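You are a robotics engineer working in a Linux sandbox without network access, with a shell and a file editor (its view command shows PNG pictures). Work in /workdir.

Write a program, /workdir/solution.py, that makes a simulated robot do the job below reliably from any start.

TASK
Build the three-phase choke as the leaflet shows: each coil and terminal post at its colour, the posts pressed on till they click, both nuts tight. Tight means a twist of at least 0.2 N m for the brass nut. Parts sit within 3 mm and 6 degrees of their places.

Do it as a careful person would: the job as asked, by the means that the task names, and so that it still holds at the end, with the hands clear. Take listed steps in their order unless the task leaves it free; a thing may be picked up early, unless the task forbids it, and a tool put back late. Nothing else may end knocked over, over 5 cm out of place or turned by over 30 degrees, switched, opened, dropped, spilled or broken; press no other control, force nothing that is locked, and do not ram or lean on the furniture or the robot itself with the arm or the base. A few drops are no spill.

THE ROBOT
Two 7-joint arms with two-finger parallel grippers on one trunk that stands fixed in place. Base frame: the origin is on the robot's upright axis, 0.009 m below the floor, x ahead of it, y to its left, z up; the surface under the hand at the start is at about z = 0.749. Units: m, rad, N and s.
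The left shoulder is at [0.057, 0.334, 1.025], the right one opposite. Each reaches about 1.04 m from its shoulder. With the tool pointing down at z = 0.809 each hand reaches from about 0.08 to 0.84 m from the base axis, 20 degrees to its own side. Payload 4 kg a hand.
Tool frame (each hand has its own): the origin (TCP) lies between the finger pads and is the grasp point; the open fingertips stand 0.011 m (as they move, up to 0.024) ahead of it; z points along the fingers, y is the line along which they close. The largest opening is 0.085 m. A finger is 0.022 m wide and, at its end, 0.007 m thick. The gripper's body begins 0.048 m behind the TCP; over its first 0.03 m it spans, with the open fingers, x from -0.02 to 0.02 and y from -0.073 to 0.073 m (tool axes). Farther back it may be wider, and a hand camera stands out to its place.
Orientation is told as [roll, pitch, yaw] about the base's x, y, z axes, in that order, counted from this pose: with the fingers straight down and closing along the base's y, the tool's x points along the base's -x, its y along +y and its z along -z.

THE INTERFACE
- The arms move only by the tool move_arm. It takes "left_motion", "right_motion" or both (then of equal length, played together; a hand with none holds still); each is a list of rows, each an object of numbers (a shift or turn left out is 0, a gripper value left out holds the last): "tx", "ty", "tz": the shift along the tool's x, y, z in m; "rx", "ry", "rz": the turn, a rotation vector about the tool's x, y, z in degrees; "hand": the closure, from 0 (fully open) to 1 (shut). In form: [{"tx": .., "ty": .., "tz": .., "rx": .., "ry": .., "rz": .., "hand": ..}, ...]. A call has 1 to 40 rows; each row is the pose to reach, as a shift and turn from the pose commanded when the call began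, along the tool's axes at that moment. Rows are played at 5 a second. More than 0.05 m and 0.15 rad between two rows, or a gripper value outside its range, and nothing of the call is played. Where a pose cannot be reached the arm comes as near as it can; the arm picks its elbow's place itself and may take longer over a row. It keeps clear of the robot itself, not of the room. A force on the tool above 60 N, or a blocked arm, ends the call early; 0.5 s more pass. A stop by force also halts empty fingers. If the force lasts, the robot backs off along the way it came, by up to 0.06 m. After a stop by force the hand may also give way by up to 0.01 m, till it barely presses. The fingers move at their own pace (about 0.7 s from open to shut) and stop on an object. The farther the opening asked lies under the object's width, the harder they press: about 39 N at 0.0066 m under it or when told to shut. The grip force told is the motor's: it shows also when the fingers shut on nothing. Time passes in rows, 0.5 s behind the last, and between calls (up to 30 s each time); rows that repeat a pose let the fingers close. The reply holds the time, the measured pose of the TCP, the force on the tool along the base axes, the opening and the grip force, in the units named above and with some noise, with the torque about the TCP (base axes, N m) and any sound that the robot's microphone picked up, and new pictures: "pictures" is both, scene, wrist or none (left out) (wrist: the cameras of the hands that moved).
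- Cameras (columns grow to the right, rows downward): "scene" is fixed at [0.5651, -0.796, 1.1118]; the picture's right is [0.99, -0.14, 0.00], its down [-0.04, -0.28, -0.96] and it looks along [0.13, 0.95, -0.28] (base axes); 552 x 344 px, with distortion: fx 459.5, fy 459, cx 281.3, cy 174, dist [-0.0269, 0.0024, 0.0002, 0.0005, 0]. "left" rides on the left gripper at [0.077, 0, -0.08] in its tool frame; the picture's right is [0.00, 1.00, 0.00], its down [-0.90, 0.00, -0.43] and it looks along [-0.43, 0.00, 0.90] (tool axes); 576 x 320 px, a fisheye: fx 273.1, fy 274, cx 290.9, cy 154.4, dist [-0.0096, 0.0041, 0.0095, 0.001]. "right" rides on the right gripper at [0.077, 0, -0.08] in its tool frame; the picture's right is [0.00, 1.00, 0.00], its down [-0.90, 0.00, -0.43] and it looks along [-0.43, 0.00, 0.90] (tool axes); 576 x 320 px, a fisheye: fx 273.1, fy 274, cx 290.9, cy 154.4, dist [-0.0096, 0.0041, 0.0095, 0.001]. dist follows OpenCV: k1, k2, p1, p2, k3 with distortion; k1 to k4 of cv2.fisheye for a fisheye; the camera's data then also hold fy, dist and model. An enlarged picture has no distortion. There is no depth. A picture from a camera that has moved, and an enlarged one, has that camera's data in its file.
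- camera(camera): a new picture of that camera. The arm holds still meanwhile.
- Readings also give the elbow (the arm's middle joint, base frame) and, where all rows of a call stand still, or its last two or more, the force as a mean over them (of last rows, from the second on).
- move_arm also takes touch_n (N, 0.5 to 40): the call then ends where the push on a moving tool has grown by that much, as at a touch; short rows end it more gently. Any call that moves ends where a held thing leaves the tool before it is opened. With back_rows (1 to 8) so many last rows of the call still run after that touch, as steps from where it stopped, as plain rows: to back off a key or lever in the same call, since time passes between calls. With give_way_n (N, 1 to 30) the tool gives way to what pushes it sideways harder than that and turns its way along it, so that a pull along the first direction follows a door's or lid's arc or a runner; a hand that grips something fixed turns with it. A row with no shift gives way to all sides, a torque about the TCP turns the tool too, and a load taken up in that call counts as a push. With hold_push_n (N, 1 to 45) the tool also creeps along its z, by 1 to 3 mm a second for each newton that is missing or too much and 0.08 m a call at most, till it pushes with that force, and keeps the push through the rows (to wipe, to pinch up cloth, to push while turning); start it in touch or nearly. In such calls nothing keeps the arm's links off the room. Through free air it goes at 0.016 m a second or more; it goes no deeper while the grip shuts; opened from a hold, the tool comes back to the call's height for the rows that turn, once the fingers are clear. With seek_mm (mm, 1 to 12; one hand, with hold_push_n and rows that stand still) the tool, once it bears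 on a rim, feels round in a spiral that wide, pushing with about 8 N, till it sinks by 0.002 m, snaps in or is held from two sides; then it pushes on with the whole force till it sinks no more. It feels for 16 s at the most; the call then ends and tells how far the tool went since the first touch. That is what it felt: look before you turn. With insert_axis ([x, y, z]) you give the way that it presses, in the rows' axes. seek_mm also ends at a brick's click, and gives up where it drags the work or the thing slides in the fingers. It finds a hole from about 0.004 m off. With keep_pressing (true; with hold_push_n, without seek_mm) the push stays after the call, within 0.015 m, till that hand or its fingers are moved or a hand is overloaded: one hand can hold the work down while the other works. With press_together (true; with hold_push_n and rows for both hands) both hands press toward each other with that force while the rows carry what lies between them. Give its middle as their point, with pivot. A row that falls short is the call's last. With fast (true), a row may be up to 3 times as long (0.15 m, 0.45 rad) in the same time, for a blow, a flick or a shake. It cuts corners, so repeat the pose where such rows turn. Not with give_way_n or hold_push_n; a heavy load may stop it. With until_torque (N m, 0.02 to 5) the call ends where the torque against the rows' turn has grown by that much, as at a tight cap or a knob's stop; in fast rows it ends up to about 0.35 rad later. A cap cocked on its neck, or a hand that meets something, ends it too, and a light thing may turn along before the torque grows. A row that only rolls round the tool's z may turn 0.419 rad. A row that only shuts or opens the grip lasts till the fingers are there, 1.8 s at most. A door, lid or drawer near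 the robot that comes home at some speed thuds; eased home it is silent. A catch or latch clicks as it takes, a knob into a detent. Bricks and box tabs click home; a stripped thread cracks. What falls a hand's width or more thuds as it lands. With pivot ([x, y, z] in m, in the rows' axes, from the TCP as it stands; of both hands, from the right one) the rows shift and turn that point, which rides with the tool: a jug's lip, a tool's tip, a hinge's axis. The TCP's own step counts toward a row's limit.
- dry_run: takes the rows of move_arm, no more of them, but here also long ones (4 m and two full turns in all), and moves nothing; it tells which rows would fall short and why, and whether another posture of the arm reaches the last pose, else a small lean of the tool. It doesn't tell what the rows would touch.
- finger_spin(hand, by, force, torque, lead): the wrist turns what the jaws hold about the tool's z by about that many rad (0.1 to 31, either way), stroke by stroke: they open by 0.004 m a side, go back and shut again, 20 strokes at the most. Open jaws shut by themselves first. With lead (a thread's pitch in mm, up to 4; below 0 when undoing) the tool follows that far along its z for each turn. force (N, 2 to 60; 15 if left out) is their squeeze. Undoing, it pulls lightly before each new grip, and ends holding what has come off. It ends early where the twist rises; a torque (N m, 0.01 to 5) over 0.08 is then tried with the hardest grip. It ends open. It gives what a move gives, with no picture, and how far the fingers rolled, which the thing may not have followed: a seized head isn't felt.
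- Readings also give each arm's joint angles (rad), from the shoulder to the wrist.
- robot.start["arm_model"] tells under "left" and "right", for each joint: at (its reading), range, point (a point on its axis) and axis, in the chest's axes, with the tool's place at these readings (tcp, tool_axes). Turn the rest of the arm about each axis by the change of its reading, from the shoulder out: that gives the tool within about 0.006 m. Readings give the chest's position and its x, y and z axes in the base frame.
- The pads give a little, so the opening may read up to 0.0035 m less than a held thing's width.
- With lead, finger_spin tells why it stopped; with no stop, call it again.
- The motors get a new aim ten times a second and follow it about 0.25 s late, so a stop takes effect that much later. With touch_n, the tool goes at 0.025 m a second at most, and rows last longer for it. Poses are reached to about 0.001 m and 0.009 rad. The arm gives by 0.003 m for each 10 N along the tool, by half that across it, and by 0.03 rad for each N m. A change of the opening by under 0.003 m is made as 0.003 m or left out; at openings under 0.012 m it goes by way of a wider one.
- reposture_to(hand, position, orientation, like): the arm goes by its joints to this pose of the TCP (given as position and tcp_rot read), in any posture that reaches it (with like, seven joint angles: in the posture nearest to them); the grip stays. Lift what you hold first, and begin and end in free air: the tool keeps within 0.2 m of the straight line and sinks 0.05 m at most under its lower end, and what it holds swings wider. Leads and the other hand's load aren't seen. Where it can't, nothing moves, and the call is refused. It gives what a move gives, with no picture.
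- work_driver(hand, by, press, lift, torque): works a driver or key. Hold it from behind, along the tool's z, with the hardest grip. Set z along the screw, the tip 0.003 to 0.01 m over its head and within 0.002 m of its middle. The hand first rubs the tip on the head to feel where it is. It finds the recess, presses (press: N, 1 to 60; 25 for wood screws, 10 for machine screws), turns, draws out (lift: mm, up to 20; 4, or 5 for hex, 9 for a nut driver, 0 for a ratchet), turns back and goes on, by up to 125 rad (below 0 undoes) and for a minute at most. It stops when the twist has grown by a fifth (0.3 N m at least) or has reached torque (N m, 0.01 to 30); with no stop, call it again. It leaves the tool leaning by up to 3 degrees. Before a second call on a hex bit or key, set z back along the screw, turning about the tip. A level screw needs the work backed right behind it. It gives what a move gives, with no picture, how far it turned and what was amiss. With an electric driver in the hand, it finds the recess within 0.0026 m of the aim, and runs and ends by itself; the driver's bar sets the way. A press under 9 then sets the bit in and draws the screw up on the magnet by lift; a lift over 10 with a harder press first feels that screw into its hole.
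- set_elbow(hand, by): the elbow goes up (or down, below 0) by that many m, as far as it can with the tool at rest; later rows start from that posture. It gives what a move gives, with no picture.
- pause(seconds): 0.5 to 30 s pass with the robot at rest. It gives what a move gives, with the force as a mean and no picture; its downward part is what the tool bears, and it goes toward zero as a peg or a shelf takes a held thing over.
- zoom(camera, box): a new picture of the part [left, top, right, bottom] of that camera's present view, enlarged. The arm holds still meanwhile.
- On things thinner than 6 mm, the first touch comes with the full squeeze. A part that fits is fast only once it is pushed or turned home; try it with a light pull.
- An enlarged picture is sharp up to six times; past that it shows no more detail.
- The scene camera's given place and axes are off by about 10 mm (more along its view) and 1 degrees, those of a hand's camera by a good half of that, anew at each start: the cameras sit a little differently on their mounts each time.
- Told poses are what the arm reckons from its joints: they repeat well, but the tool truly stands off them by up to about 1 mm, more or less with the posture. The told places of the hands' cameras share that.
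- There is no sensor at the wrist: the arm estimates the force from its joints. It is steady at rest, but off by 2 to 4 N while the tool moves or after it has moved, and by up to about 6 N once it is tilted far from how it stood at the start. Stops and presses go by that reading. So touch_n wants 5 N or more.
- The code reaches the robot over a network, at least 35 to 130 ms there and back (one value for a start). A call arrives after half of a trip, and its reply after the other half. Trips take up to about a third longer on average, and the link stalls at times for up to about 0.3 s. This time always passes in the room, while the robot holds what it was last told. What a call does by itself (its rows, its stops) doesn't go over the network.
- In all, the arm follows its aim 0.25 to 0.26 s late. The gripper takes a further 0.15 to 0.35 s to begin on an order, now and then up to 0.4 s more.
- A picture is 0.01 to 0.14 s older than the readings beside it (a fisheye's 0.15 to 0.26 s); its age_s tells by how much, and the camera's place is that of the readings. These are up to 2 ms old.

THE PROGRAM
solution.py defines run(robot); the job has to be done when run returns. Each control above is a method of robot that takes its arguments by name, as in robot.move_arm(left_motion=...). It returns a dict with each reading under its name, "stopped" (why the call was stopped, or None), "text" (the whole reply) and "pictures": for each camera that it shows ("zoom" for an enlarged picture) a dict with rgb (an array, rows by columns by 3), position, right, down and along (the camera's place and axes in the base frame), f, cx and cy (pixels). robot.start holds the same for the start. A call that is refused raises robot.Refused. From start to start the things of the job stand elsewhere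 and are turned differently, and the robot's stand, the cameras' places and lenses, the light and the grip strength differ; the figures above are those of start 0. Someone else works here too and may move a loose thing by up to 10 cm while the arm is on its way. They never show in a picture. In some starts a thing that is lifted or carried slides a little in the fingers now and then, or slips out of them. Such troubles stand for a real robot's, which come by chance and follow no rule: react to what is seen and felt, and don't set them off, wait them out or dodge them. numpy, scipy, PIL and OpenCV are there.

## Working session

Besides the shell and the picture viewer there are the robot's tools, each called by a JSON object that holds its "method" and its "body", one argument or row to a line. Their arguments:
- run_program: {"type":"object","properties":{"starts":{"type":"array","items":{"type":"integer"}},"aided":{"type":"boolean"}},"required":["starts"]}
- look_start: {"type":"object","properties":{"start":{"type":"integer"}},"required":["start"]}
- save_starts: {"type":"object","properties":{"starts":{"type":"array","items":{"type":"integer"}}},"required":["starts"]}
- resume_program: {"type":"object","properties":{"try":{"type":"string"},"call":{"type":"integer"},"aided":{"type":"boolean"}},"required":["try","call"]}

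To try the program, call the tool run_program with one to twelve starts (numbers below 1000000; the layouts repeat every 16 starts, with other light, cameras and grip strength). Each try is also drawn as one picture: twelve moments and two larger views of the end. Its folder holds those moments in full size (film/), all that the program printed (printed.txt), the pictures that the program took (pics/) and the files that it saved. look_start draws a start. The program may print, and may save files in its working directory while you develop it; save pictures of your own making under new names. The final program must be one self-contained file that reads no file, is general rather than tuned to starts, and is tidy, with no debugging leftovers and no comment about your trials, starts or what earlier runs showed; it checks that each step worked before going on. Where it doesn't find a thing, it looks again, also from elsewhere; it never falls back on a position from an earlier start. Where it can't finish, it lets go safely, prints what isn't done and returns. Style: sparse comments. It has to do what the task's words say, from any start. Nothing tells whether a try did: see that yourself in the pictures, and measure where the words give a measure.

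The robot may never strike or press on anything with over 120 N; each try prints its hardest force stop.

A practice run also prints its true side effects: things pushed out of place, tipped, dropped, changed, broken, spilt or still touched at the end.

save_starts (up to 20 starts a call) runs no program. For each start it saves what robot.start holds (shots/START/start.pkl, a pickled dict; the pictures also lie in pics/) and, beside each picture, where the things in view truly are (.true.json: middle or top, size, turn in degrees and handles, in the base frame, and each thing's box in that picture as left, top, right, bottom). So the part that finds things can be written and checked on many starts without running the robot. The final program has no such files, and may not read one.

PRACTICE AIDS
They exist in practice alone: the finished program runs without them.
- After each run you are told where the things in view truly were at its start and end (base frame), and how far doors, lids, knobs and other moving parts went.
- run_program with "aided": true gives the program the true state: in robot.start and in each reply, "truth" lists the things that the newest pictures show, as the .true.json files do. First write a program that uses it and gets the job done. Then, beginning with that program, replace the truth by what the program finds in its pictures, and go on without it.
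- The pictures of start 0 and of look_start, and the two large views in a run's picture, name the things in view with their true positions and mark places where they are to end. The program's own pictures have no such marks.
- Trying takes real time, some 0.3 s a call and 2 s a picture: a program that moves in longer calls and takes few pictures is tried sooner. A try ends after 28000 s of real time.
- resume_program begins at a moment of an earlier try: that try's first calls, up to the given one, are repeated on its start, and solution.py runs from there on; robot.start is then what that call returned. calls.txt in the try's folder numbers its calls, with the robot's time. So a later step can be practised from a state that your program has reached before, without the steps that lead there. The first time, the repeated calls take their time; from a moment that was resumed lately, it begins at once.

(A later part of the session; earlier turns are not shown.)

```bash
cd /workdir && cat dev/job.py
```

```text
from hands import *

# ---------------------------------------------------------------- the job

THREAD_PITCH, POST_PUSH, ATTEMPTS = 1.25, 47.0, 10
NUT_TORQUES = (0.35, 0.3, 0.26, 0.24, 0.22, 0.22)
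PECKS = [radius * MM * np.array([np.cos(angle), np.sin(angle), 0]) for radius, count in ((0, 1), (0.8, 6), (1.7, 8))
         for angle in QUARTER + np.arange(count) * 2 * np.pi / count]

# Heights in mm: of the seat over the table, and over the seat: where the part enters, and where it may come to rest.
Fitting = namedtuple("Fitting", "seat entry rest mark")
FITTINGS = {SLEEVE: Fitting(FLOOR_Z, ROD_Z - FLOOR_Z, 2, ROD_TOP), PACK: Fitting(FLOOR_Z, LEG_Z - FLOOR_Z, 2, None),
            COIL: Fitting(WALL_Z, LEG_Z - WALL_Z, 2, LEG_TOP), YOKE: Fitting(LEG_Z, 3, 2, None),
            BAR: Fitting(YOKE_Z - BAR_LIP, ROD_Z - YOKE_Z, 2, None), NUT: Fitting(BAR_Z, ROD_Z - BAR_Z, 10, ROD_TOP),
            POST: Fitting(BAR_Z, PIN_HEIGHT, 4.5, PIN_TOP)}


class Choke(Handler):
    def __init__(self, robot):
        super().__init__(robot)
        self.seats, self.fitted = {}, {}

    def survey(self):
        for arm in self.arms:
            if arm.is_wound() or length(arm.joints - USUAL_POSTURE) > 1.5:
                arm.unwind()
            for turn in (0, 0.8, 1.6):
                arm.go(turned(self.rest_pose(arm), arm.side * turn))
                if arm.calibrate():
                    break
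            else:
                raise Trouble(f"the {arm.name} camera does not show its own fingers")
        views = []
        for aside in (0, 0.6, 1.2):
            views = views[-8:] + self.overviews(SURVEY_SPOTS, aside)
            missing = self.bench.take_stock(views)
            if not missing:
                return
        raise Trouble("not found: " + ", ".join(missing))

    def workable(self, site, margin):
        """Whether a hand can stand upright over each rod of a foot that stands here."""
        spots = place(site, [(x * MM, 0, ROD_Z * MM + 0.032) for x in (-ROD_X, ROD_X)]) + (margin, 0, 0)
        return all(any(arm.strain(tool_pose(spot)) < np.inf for arm in self.arms) for spot in spots)

    def choose_site(self):
        """Where the foot stands, or else the nearest place to that where its nuts can be turned."""
        bench, frame = self.bench, self.bench.foot.frame
        if self.workable(frame, 0.003):
            return frame
        relief = Relief(bench.holders.values(), bench.table, 0.015)
        for shift, turn in sorted(product(lattice((0.16, 0.06, 0), 0.004), np.arange(-4, 5) * 0.1),
                                  key=lambda move: length(move[0]) + 0.03 * abs(move[1])):
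            site = shifted(turned(frame, turn), shift)
            if self.workable(site, 0.006) and relief.rise(bench.footprint(FOOT, site)) < 0:
                return site
        raise Trouble("the foot stands out of reach")

    def prepare_site(self):
        """Move aside what would be hemmed in by the choke as it grows, then bring the foot to its site."""
        bench, foot = self.bench, self.bench.foot
        site = foot.frame if any(part.built for part in bench.parts) else self.choose_site()
        base, choke = (Relief([(shape, site)], bench.table, 0.007) for shape in (FOOT.shape, block_shape(93, 28, ROD_Z)))
        bench.reserved = [(block_shape(113, 68, ROD_Z), site)]
        for part in [part for part in bench.parts if part is not foot and not part.built]:
            hand = place(part.frame @ part.kind.grasps[0].frame, hand_shape(0.05).skin)
            if base.rise(bench.footprint(part.kind, part.frame)) > 0 or part.kind is BAR and choke.rise(hand) > 0:
                self.move_aside(part)
        if site is not foot.frame:
            self.slide(foot, site)

    def see_foot(self):
        seen = self.locate(self.bench.foot)
        if seen is None:
            raise Mishap("the foot has moved")
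        return seen

    def take_aim(self, seat, rise):
        """Look at the held part and at where it goes. Gives its seated pose."""
        bench, foot, fitting = self.bench, self.bench.foot, FITTINGS[self.load.kind]
        above = shifted(foot.frame @ seat @ inverse(self.held), UP * rise)
        top = pose(UP * fitting.entry * MM)
        bearers = [foot] + bench.of(PACK) + bench.of(BAR)
        if fitting.mark:
            self.travel(self.lookout(above, fitting.mark, foot.frame @ seat @ top, *bearers))
        else:
            self.travel(self.lookout(above, FOOT.shape, foot.frame, foot))
        self.locate_load()
        goal = self.see_foot() @ seat
        if fitting.mark:
            sight = self.sight_of(fitting.mark, goal @ top, *bearers)
            score, mark = best_fit([sight], [goal @ top], lattice((0.006, 0.006, 0), 0.3 * MM), 0.4 * MM,
                                   (0.002, 0.002, 0.0002, 1e-4, 1e-4, 1e-4), goal @ top)
            note("  mark", round(score, 2), np.round((mark - goal @ top)[:3, 3] * 1e3, 2))  #dbg
            show("mark", [sight], mark)  #dbg
            if score > 0.5:
                goal = mark @ inverse(top)
        return goal

    def lower(self, goal, rise, aside):
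        """Lower the held part to its goal, trying the spots all round wherever it lands on a rim.

        Gives whether it got there; if not, it has slid in the fingers.
        """
        arm, tool, rest = self.arm, goal @ inverse(self.held), FITTINGS[self.load.kind].rest * MM
        above = shifted(tool, goal[:3, 2] * rise + aside)
        self.travel(above)
        if self.locate_load():
            return False
        arm.settle(above, self.held[:3, 3])
        if aside.any() and not arm.sink(tool[2, 3] + 0.003):
            arm.shift(-aside, 0.001)
        middle = arm.aim[:3, 3]
        for peck in PECKS:
            touched = arm.sink(tool[2, 3] - 0.004, 0.01)
            note("  sank", round((arm.tool - tool)[2, 3] * 1e3, 1), np.round((arm.tool[:2, 3] - middle[:2]) * 1e3, 1), arm.force)  #dbg
            slid = not (touched and (arm.tool - tool)[2, 3] < rest) and self.locate_load()
            if (arm.tool @ self.held - goal)[2, 3] < rest:
                return True
            if slid:
                arm.shift(UP * (above - arm.aim)[2, 3], 0.005)
                return False
            spot = middle + self.bench.foot.frame[:3, :3] @ peck
            raised = shifted(arm.aim, UP * 0.002)
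            arm.glide([raised, pose((*spot[:2], raised[2, 3]), raised[:3, :3])])
        raise Mishap(f"the {self.load} does not go in")

    def insert(self, part, seat, aside):
        """Fetch a part and lower it into its seat; it comes down beside it by aside, to keep clear of its neighbour."""
        foot = self.bench.foot
        rise = (FITTINGS[part.kind].entry + 7) * MM
        goals = [foot.frame @ seat @ turn for turn in part.kind.turns]
        goal = self.fetch(part, goals, rise if part.kind is NUT else max(rise, 0.04), part.kind is NUT)
        goal = self.take_aim(inverse(foot.frame) @ goal, rise)
        if not any(self.lower(goal, rise, aside * MM * foot.frame[:3, 1]) for _ in range(4)):
            raise Mishap(f"the {part} keeps sliding in the fingers")
        self.bench.put(part, self.arm.tool @ self.held)
        part.built = True

    def sits(self, part, height=0.0, least=0.5):
        """Whether a part is seen at its seat, or at most this many mm above it."""
        part.built = True
        seen = self.locate(part, least) is not None
        offset = (inverse(self.bench.foot.frame) @ part.frame - self.seats[part])[:3, 3] / MM
        part.built = seen and length(offset - UP * np.clip(offset[2], 0, height)) < 2.7
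        return part.built

    def build_in(self, part, x=0.0, y=0.0, yaw=0.0, aside=0.0):
        self.seats[part] = flat(x * MM, y * MM, FITTINGS[part.kind].seat * MM, yaw)
        if not part.built:
            self.insert(part, self.seats[part], aside)
        if self.load and part.kind is NUT:
            self.turn_nut(part, 2.4)
        elif self.load:
            self.release()
        if part.kind is NUT:
            self.run_down(part)
        elif part.kind is POST and self.sits(part, 2):
            self.press_posts()
        if not self.sits(part):
            raise Mishap(f"the {part} does not sit in its place")
        self.fitted[part] = x, y, yaw, aside

    def check_round(self, part):
        """Look whether the things round a part that has fallen still lie where they did."""
        bench = self.bench
        view = self.overview(self.arm, part.centre(), 0.15)
        for other in bench.parts:
            sight = Sight(view, other.kind.shape, None, bench.around(other.frame, other))
            if other is not part and not other.lost and (not other.built or other.kind in (PACK, YOKE)):
                if sight.exposure(other.frame) > 0.5 and not bench.foot.lost:
                    self.locate(other, 0.4)

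    def has_dropped_in(self, part):
        """Whether a part that was last seen over its seat now sits in it."""
        seat = self.bench.foot.frame @ self.seats.get(part, pose((1, 0, 0)))
        if length((part.centre() - place(seat, part.kind.centre))[:2]) > 0.006:
            return False
        before = part.whereabouts
        self.bench.put(part, seat)
        self.face(part.centre(), 0.2)
        if not self.sits(part, FITTINGS[part.kind].rest - 2, 0.6):
            part.whereabouts = before
        return part.built

    def mend(self):
        """Find what has gone astray, and put back what was knocked out of the choke."""
        bench, foot, searched = self.bench, self.bench.foot, []
        while part := next((part for part in bench.parts if part.lost and part not in searched), None):
            if not self.has_dropped_in(part):
                self.search(part)
                if not (self.has_dropped_in(part) or searched or part.kind in (FOOT, NUT, POST)):
                    self.check_round(part)
            searched.append(part)
        if foot in searched:
            self.prepare_site()
        for part, where in self.fitted.items():
            if not part.built:
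                self.build_in(part, *where)

    def easiest(self, frame, holds, width, opening, *ignored):
        """A plan for the easiest of these (cost, tool pose) on something that stays where it is."""
        reliefs = (self.bench.relief(0.002, *ignored),) * 2
        plan = cheapest(Plan(cost + 0.3 * (arm is not self.arm) + self.effort(arm, frame @ hold, opening, 0.045, reliefs),
                             arm, width, opening, hold, frame, frame) for arm in self.arms for cost, hold in holds)
        if plan.cost == np.inf:
            raise Trouble("the choke is out of reach")
        note("easiest", round(plan.cost, 2), plan.arm.name, hl(plan.arm, frame @ plan.hold))  #dbg
        return plan

    def squeeze_core(self, width, heading):
        """Line the three packs up by closing the fingers on their middle legs."""
        bench, seat = self.bench, pose(UP * FLOOR_Z * MM)
        holds = [(grasp.cost, seat @ grasp.frame) for grasp in grasps(width, 48, (heading, heading + np.pi), middle=65)]
        plan = self.easiest(bench.foot.frame, holds, width * MM, (width + 12) * MM)
        arm = plan.arm
        self.use(arm)
        self.travel(shifted(plan.start @ plan.hold, UP * 0.045), plan.opening)
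        tool = self.see_foot() @ plan.hold
        arm.settle(shifted(tool, UP * 0.04))
        if not arm.sink(tool[2, 3]):
            arm.set_width(plan.width - 0.012)
        lined_up = -0.004 < arm.width - plan.width < 0.0008
        note("  squeezed", arm.width, arm.force, mm(inverse(tool) @ arm.tool))  #dbg
        arm.set_width(plan.width + 0.008)
        self.lift(0.042)
        if not lined_up:
            for pack in bench.of(PACK):
                pack.lost = True
            raise Mishap("the packs do not line up")

    def reach_for(self, nut):
        """Bring the open hand over a nut on its rod. Gives the plan to grasp it and the gap under it in mm."""
        for _ in range(3):
            plans = self.pickups(nut, nut.frame, upright=True)
            if plans and self.hover(nut, plans[0]):
                note("  nut height", round((nut.frame[2, 3] - self.bench.table) / MM - BAR_Z, 2))  #dbg
                return plans[0], (nut.frame[2, 3] - self.bench.table) / MM - BAR_Z
        raise Trouble("a nut is out of reach")

    def turn_nut(self, nut, depth, torque=NUT_TORQUES[0], force=15):
        """With the fingers round a nut, screw it down by so many mm. Gives whether the twist rose to this torque."""
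        self.load, per_mm = None, 2 * np.pi / THREAD_PITCH
        rolled, tight = self.arm.spin(min(depth * per_mm, 31), THREAD_PITCH, torque, force)
        note("  spun", round(depth, 1), rolled, tight, torque, hl(self.arm, self.arm.tool), np.round((self.arm.tool - nut.frame)[:3, 3] * 1e3, 1))  #dbg
        nut.frame = shifted(nut.frame, -UP * np.copysign(rolled, depth) / per_mm * MM)
        self.back_off(nut)
        self.arm.untwist()
        return tight

    def run_down(self, nut):
        """Turn a nut until it stands just over its seat. One that jams higher up is turned back."""
        jammed = False
        for _ in range(14):
            plan, gap = self.reach_for(nut)
            if gap < (2 if jammed else 1.1):
                return
            if self.descend(nut, plan):
                jammed = self.turn_nut(nut, *((-2, 0.7, 35) if jammed else (gap - 0.7,))) and not jammed
        raise Trouble("a nut does not run on its thread")

    def tighten(self, nut):
        """Where the fingers slip round the nut before they reach one torque, ask for the next."""
        for torque in NUT_TORQUES:
            plan, gap = self.reach_for(nut)
            if self.descend(nut, plan) and self.turn_nut(nut, max(gap, 0) + 1.8, torque, 35):
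                return
        raise Trouble("a nut does not come tight")

    def press_posts(self):
        """Push on the posts' shoulders, the newest first, until as many have clicked as are fitted."""
        posts = [part for part in reversed(self.seats) if part.kind is POST and part.built]
        holds = [(2 * lean, tool_pose((0, 0, 0.025), k * np.pi / 6, lean) @ pose((-0.006 * bool(lean), 0, 0.005 - tip_depth(0.008))))
                 for k in range(12) for lean in (0, 0.1, 0.2, 0.3)]
        for post in posts[:1] + posts * 2:
            plan = self.easiest(post.frame, holds, 0.003, 0.008, post)
            if self.hover(post, plan) and self.descend(post, plan):
                self.arm.press(POST_PUSH)
                self.back_off(post)
            if sum(arm.heard.count("snap") - arm.heard.count("pop") for arm in self.arms) >= len(posts):
                return
        if any(post.frame[2, 3] - self.bench.table > (BAR_Z + 0.8) * MM for post in posts):
            raise Trouble("a post does not click")
        print("A post sits home, but its click was not heard.")

    def leaflet(self):
        """The steps in their order, each with its name, what does it and what that is given."""
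        bench, foot = self.bench, self.bench.foot
        sleeves, nuts = (sorted(bench.of(kind), key=lambda part: part.frame[:3, 3] @ foot.frame[:3, 0]) for kind in (SLEEVE, NUT))
        coils, posts = (sorted(bench.of(kind), key=lambda part: foot.colours.index(part.colours[0])) for kind in (COIL, POST))
        packs, far = sorted(bench.of(PACK), key=lambda part: part.frame[0, 3]), np.sign(foot.frame[0, 1])
        (yoke,), (bar,) = bench.of(YOKE), bench.of(BAR)

        def fit(part, *where):
            return f"fit the {part}", self.build_in, part, *where

        return [("set up the foot", self.prepare_site),
                *map(fit, sleeves, (-ROD_X, ROD_X)),
                *(fit(pack, 0, far * y, 0, far * aside) for pack, y, aside in zip(packs, (11, 0.9, -10.1), (-2.5, -2.5, 0))),
                ("line up the packs", self.squeeze_core, 20, QUARTER),
                ("close up the packs", self.squeeze_core, 30, 0),
                *map(fit, coils, (-LEG_X, 0, LEG_X)),
                fit(yoke),
                fit(bar, 0, 0, 0 if bar.colours == foot.colours else np.pi),
                *map(fit, nuts, (-ROD_X, ROD_X)),
                *(("tighten a nut", self.tighten, nuts[k]) for k in (1, 0, 1)),
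                *map(fit, posts, (-PIN_X, 0, PIN_X))]

    def carry_on(self, step, *given):
        self.mend()
        step(*given)

    def persist(self, name, step, *given):
        """Do a step. After a mishap, clear up and do it again."""
        for attempt in range(ATTEMPTS):
            try:
                if attempt:
                    self.recover()
                if attempt == 4 or self.arm.is_wound():
                    self.unwind()
                return step(*given)
            except (Mishap, self.robot.Refused) as mishap:
                print(f"{name}: {mishap}")
                note("MISHAP", mishap, self.load and mm(self.arm.tool @ self.held))  #dbg
        raise Trouble(f"could not {name}")

    def withdraw(self):
        """Put down what is held, if need be on whatever lies below, and take the hand away."""
        if self.load:
            with suppress(Trouble):
                self.recover()
        if self.load:
            self.let_down()
        self.park()


def run(robot):
    robot = Spy(robot)  #dbg
    choke = Choke(robot)
    steps = [("find the kit and build the choke", choke.survey)]
    try:
        choke.persist(*steps[0])
        steps = choke.leaflet()
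        while steps:
            name, *step = steps[0]
            choke.persist(name, choke.carry_on, *step)
            steps.pop(0)
        print("The choke is built.")
    except Trouble as trouble:
        print(f"Stopped: {trouble}. Not done: {', '.join(step[0] for step in steps)}.")
    with suppress(Trouble):
        choke.persist("take the hands away", choke.withdraw)
```

```bash
cd /workdir && cat dev/world.py; cat dev/build.py; cat dev/fault.py; cat dev/dbg.py
```

```text
from arm import *

# ---------------------------------------------------------------- what lies where

CHROMAS = {"red": 0.52 * np.exp(0.2j), "yellow": 0.54 * np.exp(0.72j), "blue": 0.18 * np.exp(-2.4j)}
WORK_AREA, WHOLE_TABLE = ((0.65, 0.0), (0.35, 0.45)), ((0.6, 0.0), (0.4, 0.6))
QUARTER = np.pi / 2
ANY_WAY = (0.02, 0.02, 0.02, 0.2, 0.2, 0.2)
LEANS = tuple(np.arange(-9, 10) / 10)


class Grasp:
    """A tool pose in a part's frame. The pads reach down to low (mm) and, if edge is given, no farther across than it."""

    def __init__(self, width, low, heading, lean, middle=0.0, edge=None, cost=0.0, room=12, base=np.eye(4)):
        corner = 11 * (abs(np.cos(lean)) + abs(np.sin(lean)))
        ahead = max(middle - low - corner, 0) * np.tan(lean) if edge is None else edge - corner
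        self.width, self.opening, self.cost = width * MM, (width + room) * MM, cost + abs(lean) + 0.3 * max(-lean, 0)
        self.frame = (base @ flat(0, 0, 0, heading) @ tool_pose((ahead * MM, 0, (low + corner) * MM), 0, lean)
                      @ pose((0, 0, 0.011 - tip_depth(self.width))))


def grasps(width, low, headings=(0.0,), leans=LEANS, **options):
    return [Grasp(width, low, heading, lean, **options) for heading in headings for lean in leans]


# A place (mm) where the fingers can close along one axis of a part, however it lies, reaching so deep below it.
Pinch = namedtuple("Pinch", "point axis width depth")


class Kind:
    """A sort of part. It looks the same in so many turns about its upright; its weight (N) counts where it is carried.

    Falls are the other ways it can lie on the table; brinks are tilts from which it drops back upright.
    """

    def __init__(self, name, shape, looks, turns, holds=(), pinches=(), falls=(), reversible=False, brinks=(), weight=0.0):
        self.name, self.shape, self.looks, self.round, self.weight = name, shape, looks, turns > 2, weight
        self.grasps, self.pinches = sorted(holds, key=lambda grasp: grasp.cost), pinches
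        self.centre = np.array([0, 0, shape.skin[:, 2].max() / 2])
        self.core = np.array([hull.mean(0) for hull in shape.hulls(0.012)])
        self.falls = [self.resting(turn) for turn in falls]
        self.turns = [flat(0, 0, 0, 2 * np.pi * k / turns) for k in range(turns)]
        self.symmetries = self.turns + [self.resting((0, np.pi, 0)) @ turn for turn in self.turns if reversible]
        self.brinks = [self.resting(brink) @ turn for brink in brinks for turn in self.symmetries]

    def resting(self, turn):
        """The pose in which a part that is turned like this touches the table, its centre over the origin."""
        frame = pose(turn=turn)
        return shifted(frame, -np.r_[place(frame, self.centre)[:2], place(frame, self.shape.skin)[:, 2].min()])

    @cached_property
    def tumbles(self):
        """Poses with every side of the part up in turn."""
        ways = []
        for tilt in np.linspace(0, np.pi, 11):
            for spin in np.linspace(0, 2 * np.pi, 1 if self.round else max(1, 4 * round(5 * np.sin(tilt))), endpoint=False):
                way = self.resting(Rotation.from_euler("zy", (spin, tilt)).as_matrix())
                if all((way @ turn)[2, :3] @ other[2, :3] < 0.99 for other in ways for turn in self.symmetries):
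                    ways.append(way)
        return ways

    def wobbles(self, frame, angle):
        """This pose turned a little every way about the part's centre."""
        return [frame @ pose(self.centre, turn) @ pose(-self.centre) for turn in lattice((angle, angle, angle * (not self.round)), angle)]

    def grasps_from_above(self, frame):
        """The grasps that the pinches give on a part that lies like this."""
        for pinch in self.pinches:
            point, across = np.multiply(pinch.point, MM), frame[:3, "xyz".index(pinch.axis)]
            if abs(across[2]) < 0.6:
                level = unit(np.cross(across, UP))
                base = pose(point, frame[:3, :3].T @ np.c_[level, across, np.cross(level, across)])
                for lean in LEANS[1::2]:
                    for depth, cost in ((pinch.depth, 0.5), (2 + 2 * abs(np.sin(2 * lean)), 0.9)):
                        yield from grasps(pinch.width, -depth, (0, np.pi), (lean,), room=7, base=base,
                                          cost=cost + 10 * length(point - self.centre))


FOOT = Kind("foot", foot_shape(), "marked", 1, grasps(38.4, 8, (0, np.pi)))
BAR = Kind("clamp bar", bar_shape(), "marked", 1, grasps(38, 1.8, (0, np.pi)),
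           [Pinch((x, 0, 9), "y", 38, 6) for x in (0, -45, 45)], weight=3)
YOKE = Kind("yoke", yoke_shape(), "grey", 2, grasps(30, 2.5),
            [Pinch((x, 0, 10), axis, width, 8) for x in (0, 22) for axis, width in (("y", 30), ("z", 20))]
            + [Pinch((0, 6, 10), "z", 20, 2)], [(QUARTER, 0, 0)], True, [(0.8, 0, 0), (-0.8, 0, 0)], weight=5.5)
COIL = Kind("coil", coil_shape(), "coloured", 2, grasps(56, 22, middle=46) + grasps(46, 22, (QUARTER,), middle=46, cost=0.5),
            [Pinch((0, 0, 28), axis, width, 8) for axis, width in zip("xyz", (46, 56, 56))],
            [(QUARTER, 0, 0), (0, QUARTER, 0)], True, weight=4)
PACK = Kind("pack", pack_shape(), "grey", 2, grasps(20, 50, (QUARTER,), LEANS[9:], edge=4),
            [Pinch((x, 0, z), "x", 20, 4.4) for x, z in ((0, 40), (0, 55), (0, 72), (LEG_X, 40))]
            + [Pinch((25, 0, 10), "z", 20, 4.4), Pinch((0, 0, 60), "y", 10, 8)], [(QUARTER, 0, 0)], weight=4.5)
SLEEVE = Kind("sleeve", sleeve_shape(), "red", 24, grasps(15, 68, middle=84),
              [Pinch((0, 0, z), "y", 15, 6.9) for z in (55, 75, 93)], [(0, QUARTER, 0)], True)
NUT = Kind("nut", nut_shape(), "yellow", 24, grasps(25.3, 3),
           [Pinch((0, 0, 10.5), "y", 25.3, 7.5), Pinch((0, 0, 16.4), "y", 25.3, 11.8), Pinch((3.8, 0, 10.5), "y", 25.3, 4.9),
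            Pinch((0, 0, 8), "z", 16, 8)], [(0, QUARTER, 0), (0, np.pi, 0)])
POST = Kind("post", post_shape(), "coloured", 24, grasps(20, 4.5),
            [Pinch((0, 0, 9.5), "y", 20, 7), Pinch((0, 0, 16.4), "y", 20, 9.3), Pinch((0, 0, 15), "z", 30, 7)], [(0, QUARTER, 0)])
RACK = Kind("rack of packs", rack_shape(), "grey", 2)
KIT = ((FOOT, 1), (BAR, 1), (COIL, 3), (SLEEVE, 2), (RACK, 1), (YOKE, 1), (POST, 3), (NUT, 2))
ROD_TOP, LEG_TOP, PIN_TOP, KNURL = rod_top_shape(), leg_top_shape(), pin_top_shape(), knurl_shape()
SEATED_POST = post_shape(True)


def colour_name(chroma):
    return min(CHROMAS, key=lambda name: abs(CHROMAS[name] - chroma))


class Part:
    """One thing of the kit, with the colours of its patches.

    Once it is built in, it moves with the foot. A propped part rests on other things, at any tilt.
    """

    def __init__(self, kind, frame, chromas, score):
        self.kind, self.frame, self.chromas, self.score = kind, frame, chromas, score
        self.colours = [colour_name(chroma) for chroma in chromas]
        self.built = self.lost = self.propped = False

    def __str__(self):
        return f"{self.colours[0]} {self.kind.name}" if self.kind.looks == "coloured" else self.kind.name

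    def centre(self):
        return place(self.frame, self.kind.centre)

    @property
    def whereabouts(self):
        return self.frame, self.lost, self.propped

    @whereabouts.setter
    def whereabouts(self, value):
        self.frame, self.lost, self.propped = value

    def likeness(self, colour):
        return self.score - 0.5 * abs(self.chromas[0] - CHROMAS[colour]) * (self.kind.looks == "coloured")


def likeliest(parts):
    leads = [(part.score, pose(part.centre()), part) for part in parts if part and part.score > 0.42]
    return [part for *_, part in distinct(leads, 0.018, 12)]


class Relief:
    """The height of all that stands on the table, each thing widened by a margin."""

    CORNER, SIZE = np.array([0.0, -0.8]), (1200, 1600)

    def __init__(self, solids, table, margin):
        self.heights = np.full(self.SIZE, table, np.float32)
        hulls = [place(frame, hull) for shape, frame in solids
                 for hull in shape.hulls(1.0 if np.abs(frame[2, :3]).max() > 0.9995 else 0.012)]
        angle = np.arange(12) * np.pi / 6
        disc = margin * np.c_[np.cos(angle), np.sin(angle)]
        for hull in sorted(hulls, key=lambda hull: hull[:, 2].max()):
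            cells = np.round((hull[:, None, :2] + disc - self.CORNER).reshape(-1, 2)[:, ::-1] / MM).astype(np.int32)
            cv2.fillConvexPoly(self.heights, cv2.convexHull(cells), float(hull[:, 2].max()))

    def depths(self, points):
        i, j = np.clip(np.round((points[:, :2] - self.CORNER) / MM).astype(int), 0, np.subtract(self.SIZE, 1)).T
        return self.heights[i, j] - points[:, 2]

    def rise(self, points):
        """How far these points would have to be raised to lie above everything."""
        return float(self.depths(points).max())


class Bench:
    def __init__(self):
        self.table, self.parts, self.holders, self.reserved = 0.74, [], {}, []
        self.spread = self.far_edge = None

    def of(self, kind):
        return [part for part in self.parts if part.kind is kind]

    @property
    def foot(self):
        return self.of(FOOT)[0]

    def solids(self, *ignored):
        return ([(part.kind.shape, part.frame) for part in self.parts if part not in ignored and not part.lost]
                + list(self.holders.values()))

    def put(self, part, frame, propped=False):
        for other in self.parts:
            if other.built and part.kind is FOOT:
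                other.frame = frame @ inverse(part.frame) @ other.frame
        part.frame, part.lost, part.propped = frame, False, propped
        self.table = self.foot.frame[2, 3]

    def footprint(self, kind, frame):
        """Points just above the table that a part covers at this pose."""
        return place(frame, kind.shape.skin) * (1, 1, 0) + UP * (self.table + 0.002)

    def relief(self, margin, *ignored):
        return Relief(self.solids(*ignored), self.table, margin)

    def around(self, frame, *ignored):
        return [solid for solid in self.solids(*ignored) if length((solid[1] - frame)[:3, 3]) < 0.22]

    def overlap(self, kind, frame, ignored):
        """The share of a part at this pose that would lie inside other things."""
        points = place(frame, kind.core)
        return np.any([shape.contains(place(inverse(at), points)) for shape, at in self.around(frame, *ignored)], axis=0).mean()

    @staticmethod
    def chromas(kind, sights, frame):
        """The colours of a part's patches at this pose, or None if they rule it out."""
        tints = [tint(sights, frame, patch) for patch in range(len(kind.shape.patches))]
        if None in tints:
            return None
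        (chroma, brightness), colours = tints[0], [colour_name(chroma) for chroma, _ in tints]
        grey = abs(chroma) < 0.45 if brightness < 0.85 else abs(chroma) < 0.12 and tilt_of(frame) > 0.1
        plausible = {"marked": len(set(colours)) == 3, "grey": grey, "coloured": True}.get(kind.looks, colours == [kind.looks])
        return [chroma for chroma, _ in tints] if plausible else None

    def appraise(self, kind, views, frame, ignored):
        """The part that the views show at this pose, or None if its colours or its place rule it out."""
        sights = [Sight(view, kind.shape, None, self.around(frame, *ignored)) for view in views]
        sights = [sight for sight in sights if sight.exposure(frame) > 0.3]
        chromas = self.chromas(kind, sights, frame)
        if not chromas or self.overlap(kind, frame, ignored) > 0.45:
            return None
        fits = [best_fit([sight], [frame], lattice((0.005, 0.005, 0), MM), MM, self.leeway(kind, frame), None, 1)
                for sight in sights]
        shares = np.array([sight.exposure(frame) for sight in sights])
        scores = np.array([score for score, _ in fits])
        shift = np.average([(fit - frame)[:3, 3] for _, fit in fits], 0, shares * scores ** 2 + 1e-9)
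        score = shares @ scores / max(shares.sum(), 0.6) - 0.15 * (1 - shares.max())
        return Part(kind, shifted(frame, shift), chromas, score)

    def leeway(self, kind, frame):
        """How freely a fit may move a part that rests on the table."""
        height = 0.0004 if self.of(FOOT) else 0.02
        return 0.02, 0.02, height, 0.002, 0.002, 1e-5 if kind.round and abs(frame[2, 2]) > 0.7 else 0.2

    def candidates(self, kind, views, middle, reach, ignored=(), fallen=False):
        """All that looks like this kind of part on the table within reach of a point, the likeliest first."""
        ways = [pose((0, 0, RACK_FLOOR * MM))] if kind in (PACK, SLEEVE) else []
        ways += [np.eye(4)] * (fallen or not ways) + kind.falls * fallen
        relief, found = self.relief(0, *ignored), []
        for way in ways:
            radius = np.linalg.norm(place(way, kind.shape.skin)[:, :2], axis=1).max()
            slack = float(np.clip(radius / 14, 0.0015, 0.004))
            upright = abs(way[2, 2]) > 0.7
            span = np.pi if upright else 2 * np.pi
            count = 1 if kind.round and upright else int(span * radius / slack / 2)
            rests = [flat(0, 0, 0, span * k / count) @ way for k in range(count)]
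            floor = self.table + (0.03 if kind in self.holders else 0.002)
            leads = [lead for view in views for lead in scan(view, kind.shape, rests, np.r_[middle[:2], self.table], reach, slack, 0.1)
                     if relief.rise(place(lead[1], kind.centre[None]) * (1, 1, 0)) < floor]
            turns = np.array([0] if count == 1 else [0, -0.4, 0.4]) * span / count
            for _, frame, view in distinct(leads, 0.008, 18):
                for half in ((0, np.pi) if kind is FOOT else (0,)):
                    _, fit = best_fit([Sight(view, kind.shape)], [turned(frame, half + turn) for turn in turns],
                                      lattice((3 * slack, 3 * slack, 0), slack / 2), slack / 2, self.leeway(kind, frame), None, 1,
                                      (slack / MM + 1, 2.5, 2.0, 1.5))
                    found.append(self.appraise(kind, views, fit, ignored))
        for part in filter(None, found):
            part.propped = fallen and kind is not FOOT and relief.rise(self.footprint(kind, part.frame)) > 0
        return likeliest(found)

    def fit_freely(self, kind, frames, view, views, ignored):
        """The part that fits best near one of these poses in one view, at the distance that the other views give."""
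        _, frame = best_fit([Sight(view, kind.shape)], frames, lattice((0.004, 0.004, 0), 0.002), 0.002, ANY_WAY, None,
                            min(len(frames), 6), (5, 4, 3, 2.5, 1.5))
        ray = unit(view.camera[:3, 3] - place(frame, kind.centre))
        sights = [Sight(other, kind.shape, None, self.around(frame, *ignored)) for other in views]
        _, frame = best_fit(sights, [frame], np.arange(-0.04, 0.06, 0.002)[:, None] * ray, 0.002, ANY_WAY, None, 2, (3, 2.5, 2, 1.5, 1))
        part = self.appraise(kind, views, frame, ignored)
        if part:
            skin = place(frame, kind.shape.skin)
            sunk, afloat = self.table - skin[:, 2].min(), -self.relief(0.005, *ignored).rise(skin)
            part.score, part.propped = part.score - 0.02 - 10 * max(sunk, afloat, 0.004), True
        return part

    def strays(self, kind, views, middle, ignored):
        """As candidates, for a part that may have come to rest on other things, the choke among them."""
        radius = np.linalg.norm(kind.shape.skin - kind.centre, axis=1).max()
        slack = float(np.clip(radius / 14, 0.0015, 0.004))
        rests = [flat(0, 0, 0, yaw) @ way for way in kind.tumbles for yaw in np.arange(0, 2 * np.pi, 2 * slack / radius)]
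        found = []
        for spot, height, reach, most in ((middle, 0.01, 0.15, 40), (self.foot.centre(), 0.09, 0.075, 15)):
            leads = [lead for view in views
                     for lead in scan(view, kind.shape, rests, np.r_[spot[:2], self.table + height], (reach, reach), slack, 0.15)]
            leads.sort(key=lambda lead: -lead[0])
            leads = [(score, pose(place(frame, kind.centre)), frame, view) for score, frame, view in leads[:1500]
                     if self.chromas(kind, [Sight(view, kind.shape)], frame) and self.overlap(kind, frame, ignored) < 0.45]
            found += [self.fit_freely(kind, [frame], view, views, ignored) for *_, frame, view in distinct(leads, 0.008, most)]
        return likeliest(found + [self.fit_freely(kind, kind.wobbles(part.frame, 0.15), view, views, ignored)
                                  for part in likeliest(found)[:2] for view in views])

    def take_stock(self, views):
        """Find the whole kit in these views. Gives the names of what is missing."""
        self.parts, self.holders, missing = [], {}, []
        for kind, count in KIT:
            found = self.candidates(kind, views, *WORK_AREA)[:7]
            note("candidates", *(f"{part} {part.score:.2f}" for part in found))  #dbg
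            if kind.looks == "coloured" and len(found) >= count:
                found = max(permutations(found, count), key=lambda parts: sum(map(Part.likeness, parts, CHROMAS)))
                for part, colour in zip(found, CHROMAS):
                    part.colours = [colour]
            self.parts += found[:count]
            if len(found) < count or min(part.score for part in found[:count]) < 0.55:
                missing.append(kind.name)
            elif kind is FOOT:
                self.table = self.foot.frame[2, 3]
            elif kind is SLEEVE:
                first, second = (part.frame[:2, 3] for part in self.of(SLEEVE))
                frame = flat(*(first + second) / 2, self.table, np.arctan2(*(second - first)[::-1]))
                self.holders[SLEEVE] = block_shape(45, 18, 23.7), frame
            elif kind is RACK:
                rack = self.parts.pop()
                self.holders[PACK] = block_shape(70, 62.4, 20), rack.frame
                self.parts += [Part(PACK, rack.frame @ pose((0, y * MM, RACK_FLOOR * MM)), rack.chromas, rack.score)
                               for y in (-RACK_PITCH, 0, RACK_PITCH)]
        if self.parts:
            spots = np.array([part.frame[:2, 3] for part in self.parts])
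            front = spots * (0, 1) + (spots[:, 0].min() - 0.05, 0)
            self.spread = cv2.convexHull(np.float32([*spots, *front]))
            self.far_edge = max(place(frame, shape.skin)[:, 0].max() for shape, frame in self.solids())
        return missing
import sys,re
final='final' in sys.argv
extra=[a for a in sys.argv[1:] if a!='final']
mods=['geo','parts','vision','arm','world','hands','job']+extra+([] if final else ['dbg'])
out=''
for m in mods:
    s=open(f'/workdir/dev/{m}.py').read()
    s=re.sub(r'^from (geo|parts|vision|arm|world|hands|job) import \*\n+','',s,flags=re.M)
    if final: s=re.sub(r'^.*#dbg\n','',s,flags=re.M)
    out+=s.rstrip('\n')+'\n\n\n'
open('/workdir/solution.py','w').write(out.rstrip('\n')+'\n')
_F = {"rows": None, "done": set(), "rng": None, "choke": None}
_P = {"sleeve": .6, "pack": .45, "coil": .5, "yoke": .8, "clamp bar": .6, "nut": .6, "post": .6, "foot": 0}
_play, _grip, _persist = Arm.play, Handler.grip, Choke.persist
def _g(self, part, plan):
    ok = _grip(self, part, plan)
    _F["choke"], _F["rows"] = self, None
    if _F["rng"] is None: _F["rng"] = np.random.default_rng(int(self.bench.table * 1e9) % 2**31)
    if ok and id(part) not in _F["done"] and not part.built:
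        _F["done"].add(id(part))
        if _F["rng"].random() < _P[part.kind.name]: _F["rows"] = int(_F["rng"].integers(4, 28))
    return ok
def _p(self, frames, width=None, **o):
    c = _F["choke"]
    if _F["rows"] is not None and c.load:
        if _F["rows"] <= len(frames):
            k, _F["rows"] = _F["rows"], None
            _play(self, frames[:k], width, **o)
            note("FAULT", c.load, mm(self.tool @ c.held))
            _play(self, [self.aim], c.held_width + .008); _play(self, [self.aim] * 2, max(c.held_width - .012, 0))
            return "the held thing left the tool (injected)"
        _F["rows"] -= len(frames)
    return _play(self, frames, width, **o)
def _s(self, name, *a):
    try: return _persist(self, name, *a)
    except Trouble as t:
        note("FAULT unmended", name, t); print("UNMENDED", name, t)
        with suppress(Trouble): self.withdraw()
Arm.play, Handler.grip, Choke.persist, Choke.tighten = _p, _g, _s, lambda s, n: None
def print(*a, **k):
    import builtins
    if "file" in k or not re.search("injected|is not where", str(a)): builtins.print(*a, **k)
import time as _time
np.set_printoptions(precision=4, suppress=True, linewidth=200)
_LOG = {"file": None, "n": 0, "clock": 0, "calls": 0}
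def note(*a):
    if _LOG["file"] is None: _LOG["file"] = open("log.txt", "w")
    print(f"[{_LOG['calls']} {_LOG['clock']:.0f}s]", *a, file=_LOG["file"], flush=True)
def mm(frame):
    return f"{np.round(frame[:3,3]*1e3,1)} {np.round(turn_of(frame)*1e3).astype(int)}"
def show(name, sights, frame):
    for k, s in enumerate(sights):
        im = np.clip(s.view.image[..., ::-1], 0, 255).astype(np.uint8).copy()
        for p in s.view.project(s.outline(frame, 2000)[0]): cv2.circle(im, (int(round(p[0])), int(round(p[1]))), 1, (0, 255, 0), -1)
        import pickle
        with open("fits.pkl", "ab") as f: pickle.dump((_LOG["calls"], name, s.view.f, s.view.centre, s.view.tool, s.view.camera, s.view.width, s.view.camera @ s.to_camera @ frame), f)
        cv2.imwrite(f"f{_LOG['calls']:04d}_{name.replace(' ','_')}{k}.jpg", im)
class Spy:
    def __init__(self, robot): self._r = robot; self.start = robot.start; self.Refused = robot.Refused
    def __getattr__(self, name):
        f = getattr(self._r, name)
        def call(**kw):
            _LOG["calls"] += 1
            r = f(**kw)
            _LOG["clock"] = r.get("clock", _LOG["clock"]) or _LOG["clock"]
            if r.get("truth"): _LOG["truth"] = r["truth"]
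            odd = {k: v for k, v in r.items() if k not in self.start and "allow a turn" not in k and k not in ("truth",) and "mean force" not in k and "times; it has" not in k and not k.startswith("stop")}
            if (r.get("stopped") and "changed by as much" not in r["stopped"]) or odd: note("   ", name, str(r.get("stopped"))[:200], odd or "")
            return r
        return call
def hl(arm, frame):
    h, l = arm.heading(frame); return f"(h{h:.2f} l{length(l):.2f})"
def dump(part, bench, views):
    import pickle
    state = dict(index=bench.parts.index(part), table=bench.table, holders={k.name: v[1] for k, v in bench.holders.items()}, spread=bench.spread,
                 parts=[(p.kind.name, p.frame, p.chromas, p.colours, p.built) for p in bench.parts],
                 views=[(v.f, v.centre, v.tool, v.camera, v.width) for v in views])
    pickle.dump(state, open(f"search{_LOG['calls']:04d}.pkl", "wb"))
```

```bash
cd /workdir && cat /tmp/post.py; cat lg.sh; cat odd.py; cat dry.sh; ls runs | tail -30; grep -n "posture\|unwind" runs/019_start0/log.txt | head -80
```

```text
import re,glob,sys,numpy as np
R=[]
for f in glob.glob(f'runs/{sys.argv[1]}_*/log.txt'):
    for l in open(f):
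        if '  posture' in l: R.append([float(x) for x in re.findall(r'-?\d+\.\d*',l.split('posture')[1])])
R=np.array(R); d=np.linalg.norm(R[:,7:],axis=1); np.set_printoptions(precision=2,suppress=True,linewidth=150)
rest=(np.abs(R[:,3]-1.9)<.06)&(R[:,0]<-1.2)
for nm,m in(('rest',rest),('work',~rest)):
    print(nm,m.sum()); print(np.percentile(np.c_[R[m,:7],d[m]],[0,2,10,50,90,98,100],axis=0))
print(R[~rest&((d>.12)|(R[:,1]<.2))])
#!/bin/bash
grep -v -e candidate -e "mean force': \[[^}]*right_mean[^}]*}$" -e "times; it has" -e settle -e "changed by as much" runs/$1/log.txt | sed 's/np.float64//g; s/array//g; s/  */ /g; s/\[ /[/g' | cut -c1-${2:-170}
import sys,re,glob
for d in sorted(glob.glob(f'/workdir/runs/{sys.argv[1]}')):
    print('==',d.split('/')[-1]); cal=[]; spun=[]
    for l in open(d+'/log.txt'):
        l=re.sub(' +',' ',l.split(' at [')[0].rstrip()).replace('[ ','['); keep=any(k in l for k in('MISHAP','search','SLID','touched','unwind','] move ','crack','pop','thud','FAULT'))
        num=lambda s:[float(x) for x in re.findall(r'-?\d+\.?\d*',s)]
        body=l.split('] ',1)[1] if '] ' in l else l
        if 'calibrated' in l: cal.append(num(body)[0])
        if 'spun' in l and 'True' in l: spun.append(num(body)[1])
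        if 'in hand' in l: keep|=num(body)[0]<.62
        if 'locate' in l: keep|=num(body)[0]<.62
        if ' mark' in l: v=num(body); keep|=v[0]<.6 or max(map(abs,v[1:3]))>1.5
        if 'sank' in l: h=num(body)[0]; keep|=not(-2<h<2 or 6<h<9.5)
        if 'move_arm' in l and 'None' not in l and 'left the tool' not in l: keep=True
        if keep: print(l[:int(sys.argv[2]) if len(sys.argv)>2 else 150])
    print('cal',cal,'tight after',spun)
#!/bin/bash
cd /workdir; (python3 dev/dry.py 0 1 2 3 4 5 6 7 > /tmp/a.txt 2>&1 & python3 dev/dry.py 8 9 10 11 12 13 14 15 > /tmp/b.txt 2>&1; wait); cat /tmp/a.txt /tmp/b.txt
015_start15
015_start2
015_start20
015_start5
015_start6
015_start7
016_start0
016_start16
016_start17
016_start20
016_start21
016_start26
016_start27
016_start29
017_start0
018_start0
019_start0
019_start18
019_start28
019_start29
019_start30
019_start31
019_start32
019_start33
019_start34
019_start35
020_start33
021_start33
022_start18
023_start18
1:[0 0s]   posture left [-0.6  0.4 -1.   1.5  0.4  1.4  2.7] [0. 0. 0.]
2:[0 0s]   posture left [-0.6  0.4 -1.   1.5  0.4  1.4  2.7] [0. 0. 0.]
4:[6 6s]   posture right [-0.   0.4 -0.7  1.5  0.2  1.4  2.4] [0. 0. 0.]
6:[20 33s]   posture left [ 0.2  0.8 -1.1  1.   0.7  1.7  2.4] [0. 0. 0.]
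15:[29 56s]   posture right [ 0.2  0.8 -1.2  1.1  0.7  1.7  2.4] [0. 0. 0.]
28:[47 116s]   posture right [ 0.3  1.  -0.6  1.1  0.6  1.1  0.8] [0. 0. 0.]
35:[63 154s]   posture left [ 0.2  1.3 -0.7  0.5  0.5  1.4  1.1] [0. 0. 0.]
51:[87 197s]   posture left [ 0.5  1.  -0.4  1.   1.   1.2  1.3] [0. 0. 0.]
65:[108 237s]   posture left [ 0.6  1.  -0.4  1.   1.1  1.1  1.6] [0. 0. 0.]
79:[131 280s]   posture left [ 0.3  1.  -0.7  1.   0.8  1.1  2.2] [0. 0. 0.]
93:[154 324s]   posture left [ 0.3  1.1 -0.7  0.8  0.7  1.3  2.4] [0. 0. 0.]
107:[175 365s]   posture left [ 0.3  1.  -0.6  1.   0.8  1.1  2.2] [0. 0. 0.]
113:[184 381s]   posture left [ 0.3  1.1 -0.7  0.7  0.7  1.3  2.4] [0. 0. 0.]
120:[195 406s]   posture left [ 0.1  1.2 -0.7  0.7  0.2  1.2  1.2] [0. 0. 0.]
122:[195 406s]   posture left [ 0.1  1.2 -0.7  0.7  0.2  1.2  1.2] [0. 0. 0.]
125:[200 423s]   posture right [-0.5  1.  -1.1  1.5  1.2  0.9  2.4] [0. 0. 0.]
126:[200 423s]   posture right [-0.5  1.  -1.1  1.5  1.2  0.9  2.4] [0. 0. 0.]
145:[234 515s]   posture right [ 0.1  1.2 -0.8  0.7  0.2  1.1  1.1] [0. 0. 0.]
166:[268 584s]   posture right [ 0.1  1.2 -0.8  0.7  0.4  1.2  1.1] [0. 0. 0.]
177:[285 617s]   posture right [-0.1  0.8 -0.8  1.7  1.   0.8  1.9] [0. 0. 0.]
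192:[309 667s]   posture left [ 0.3  1.2 -0.6  0.4  0.3  1.4  1.1] [0. 0. 0.]
194:[309 667s]   posture left [ 0.3  1.2 -0.6  0.4  0.3  1.4  1.1] [0. 0. 0.]
213:[344 746s]   posture right [ 0.1  1.2 -0.9  0.6  0.5  1.3  1. ] [0. 0. 0.]
226:[363 780s]   posture right [ 0.   1.2 -1.   0.7  0.4  1.2  1. ] [0. 0. 0.]
228:[363 780s]   posture right [ 0.   1.2 -1.   0.7  0.4  1.2  1. ] [0. 0. 0.]
261:[401 997s]   posture left [ 0.3  1.1 -0.3  0.4  0.3  1.6  2.7] [0. 0. 0.]
273:[416 1027s]   posture left [ 0.5  1.1 -0.4  0.8  0.4  1.2  2.6] [0. 0. 0.]
283:[430 1060s]   posture right [-0.   1.2 -1.1  1.   1.   1.4  2.4] [0. 0. 0.]
284:[430 1060s]   posture right [-0.   1.2 -1.1  1.   1.   1.4  2.4] [0. 0. 0.]
297:[452 1116s]   posture right [-0.6  1.4 -1.3  1.5  0.7  0.8  1. ] [0. 0. 0.]
307:[470 1158s]   posture left [1.1 1.3 0.2 0.8 0.6 1.4 1.1] [0. 0. 0.]
344:[516 1380s]   posture right [ 0.3  1.1 -0.3  0.5  0.3  1.5  2.4] [0. 0. 0.]
354:[527 1426s]   posture right [ 0.3  1.1 -0.3  0.5  0.3  1.5  2.4] [0. 0. 0.]
355:[527 1426s]   posture right [ 0.3  1.1 -0.3  0.5  0.3  1.5  2.4] [0. 0. 0.]
359:[531 1443s]   posture left [ 3.1 -1.2  1.7  0.8  1.2  1.7  2.4] [0. 0. 0.]
361:[532 1444s] unwind left
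362:[533 1454s]   posture left [-0.6  0.5 -1.   1.4  0.4  1.4  2.8] [0. 0. 0.]
374:[545 1532s]   posture left [ 0.3  1.1 -0.4  0.4  0.4  1.6  2.5] [0. 0. 0.]
375:[545 1532s]   posture left [ 0.3  1.1 -0.4  0.4  0.4  1.6  2.5] [0. 0. 0.]
387:[558 1574s]   posture right [ 0.2  1.2 -0.8  0.5  0.7  1.6  2.3] [0. 0. 0.]
411:[588 1622s]   posture right [ 0.2  1.  -0.8  1.1  0.9  0.9  2.6] [0. 0. 0.]
413:[588 1622s]   posture right [ 0.2  1.  -0.8  1.1  0.9  0.9  2.6] [0. 0. 0.]
431:[613 1674s]   posture left [ 0.2  1.  -0.6  0.8  0.3  1.2  0.5] [0. 0. 0.]
451:[638 1717s]   posture left [ 0.3  1.  -0.5  0.7  0.3  1.2  0.5] [0. 0. 0.]
452:[638 1717s]   posture left [ 0.3  1.  -0.5  0.7  0.3  1.2  0.5] [0. 0. 0.]
```

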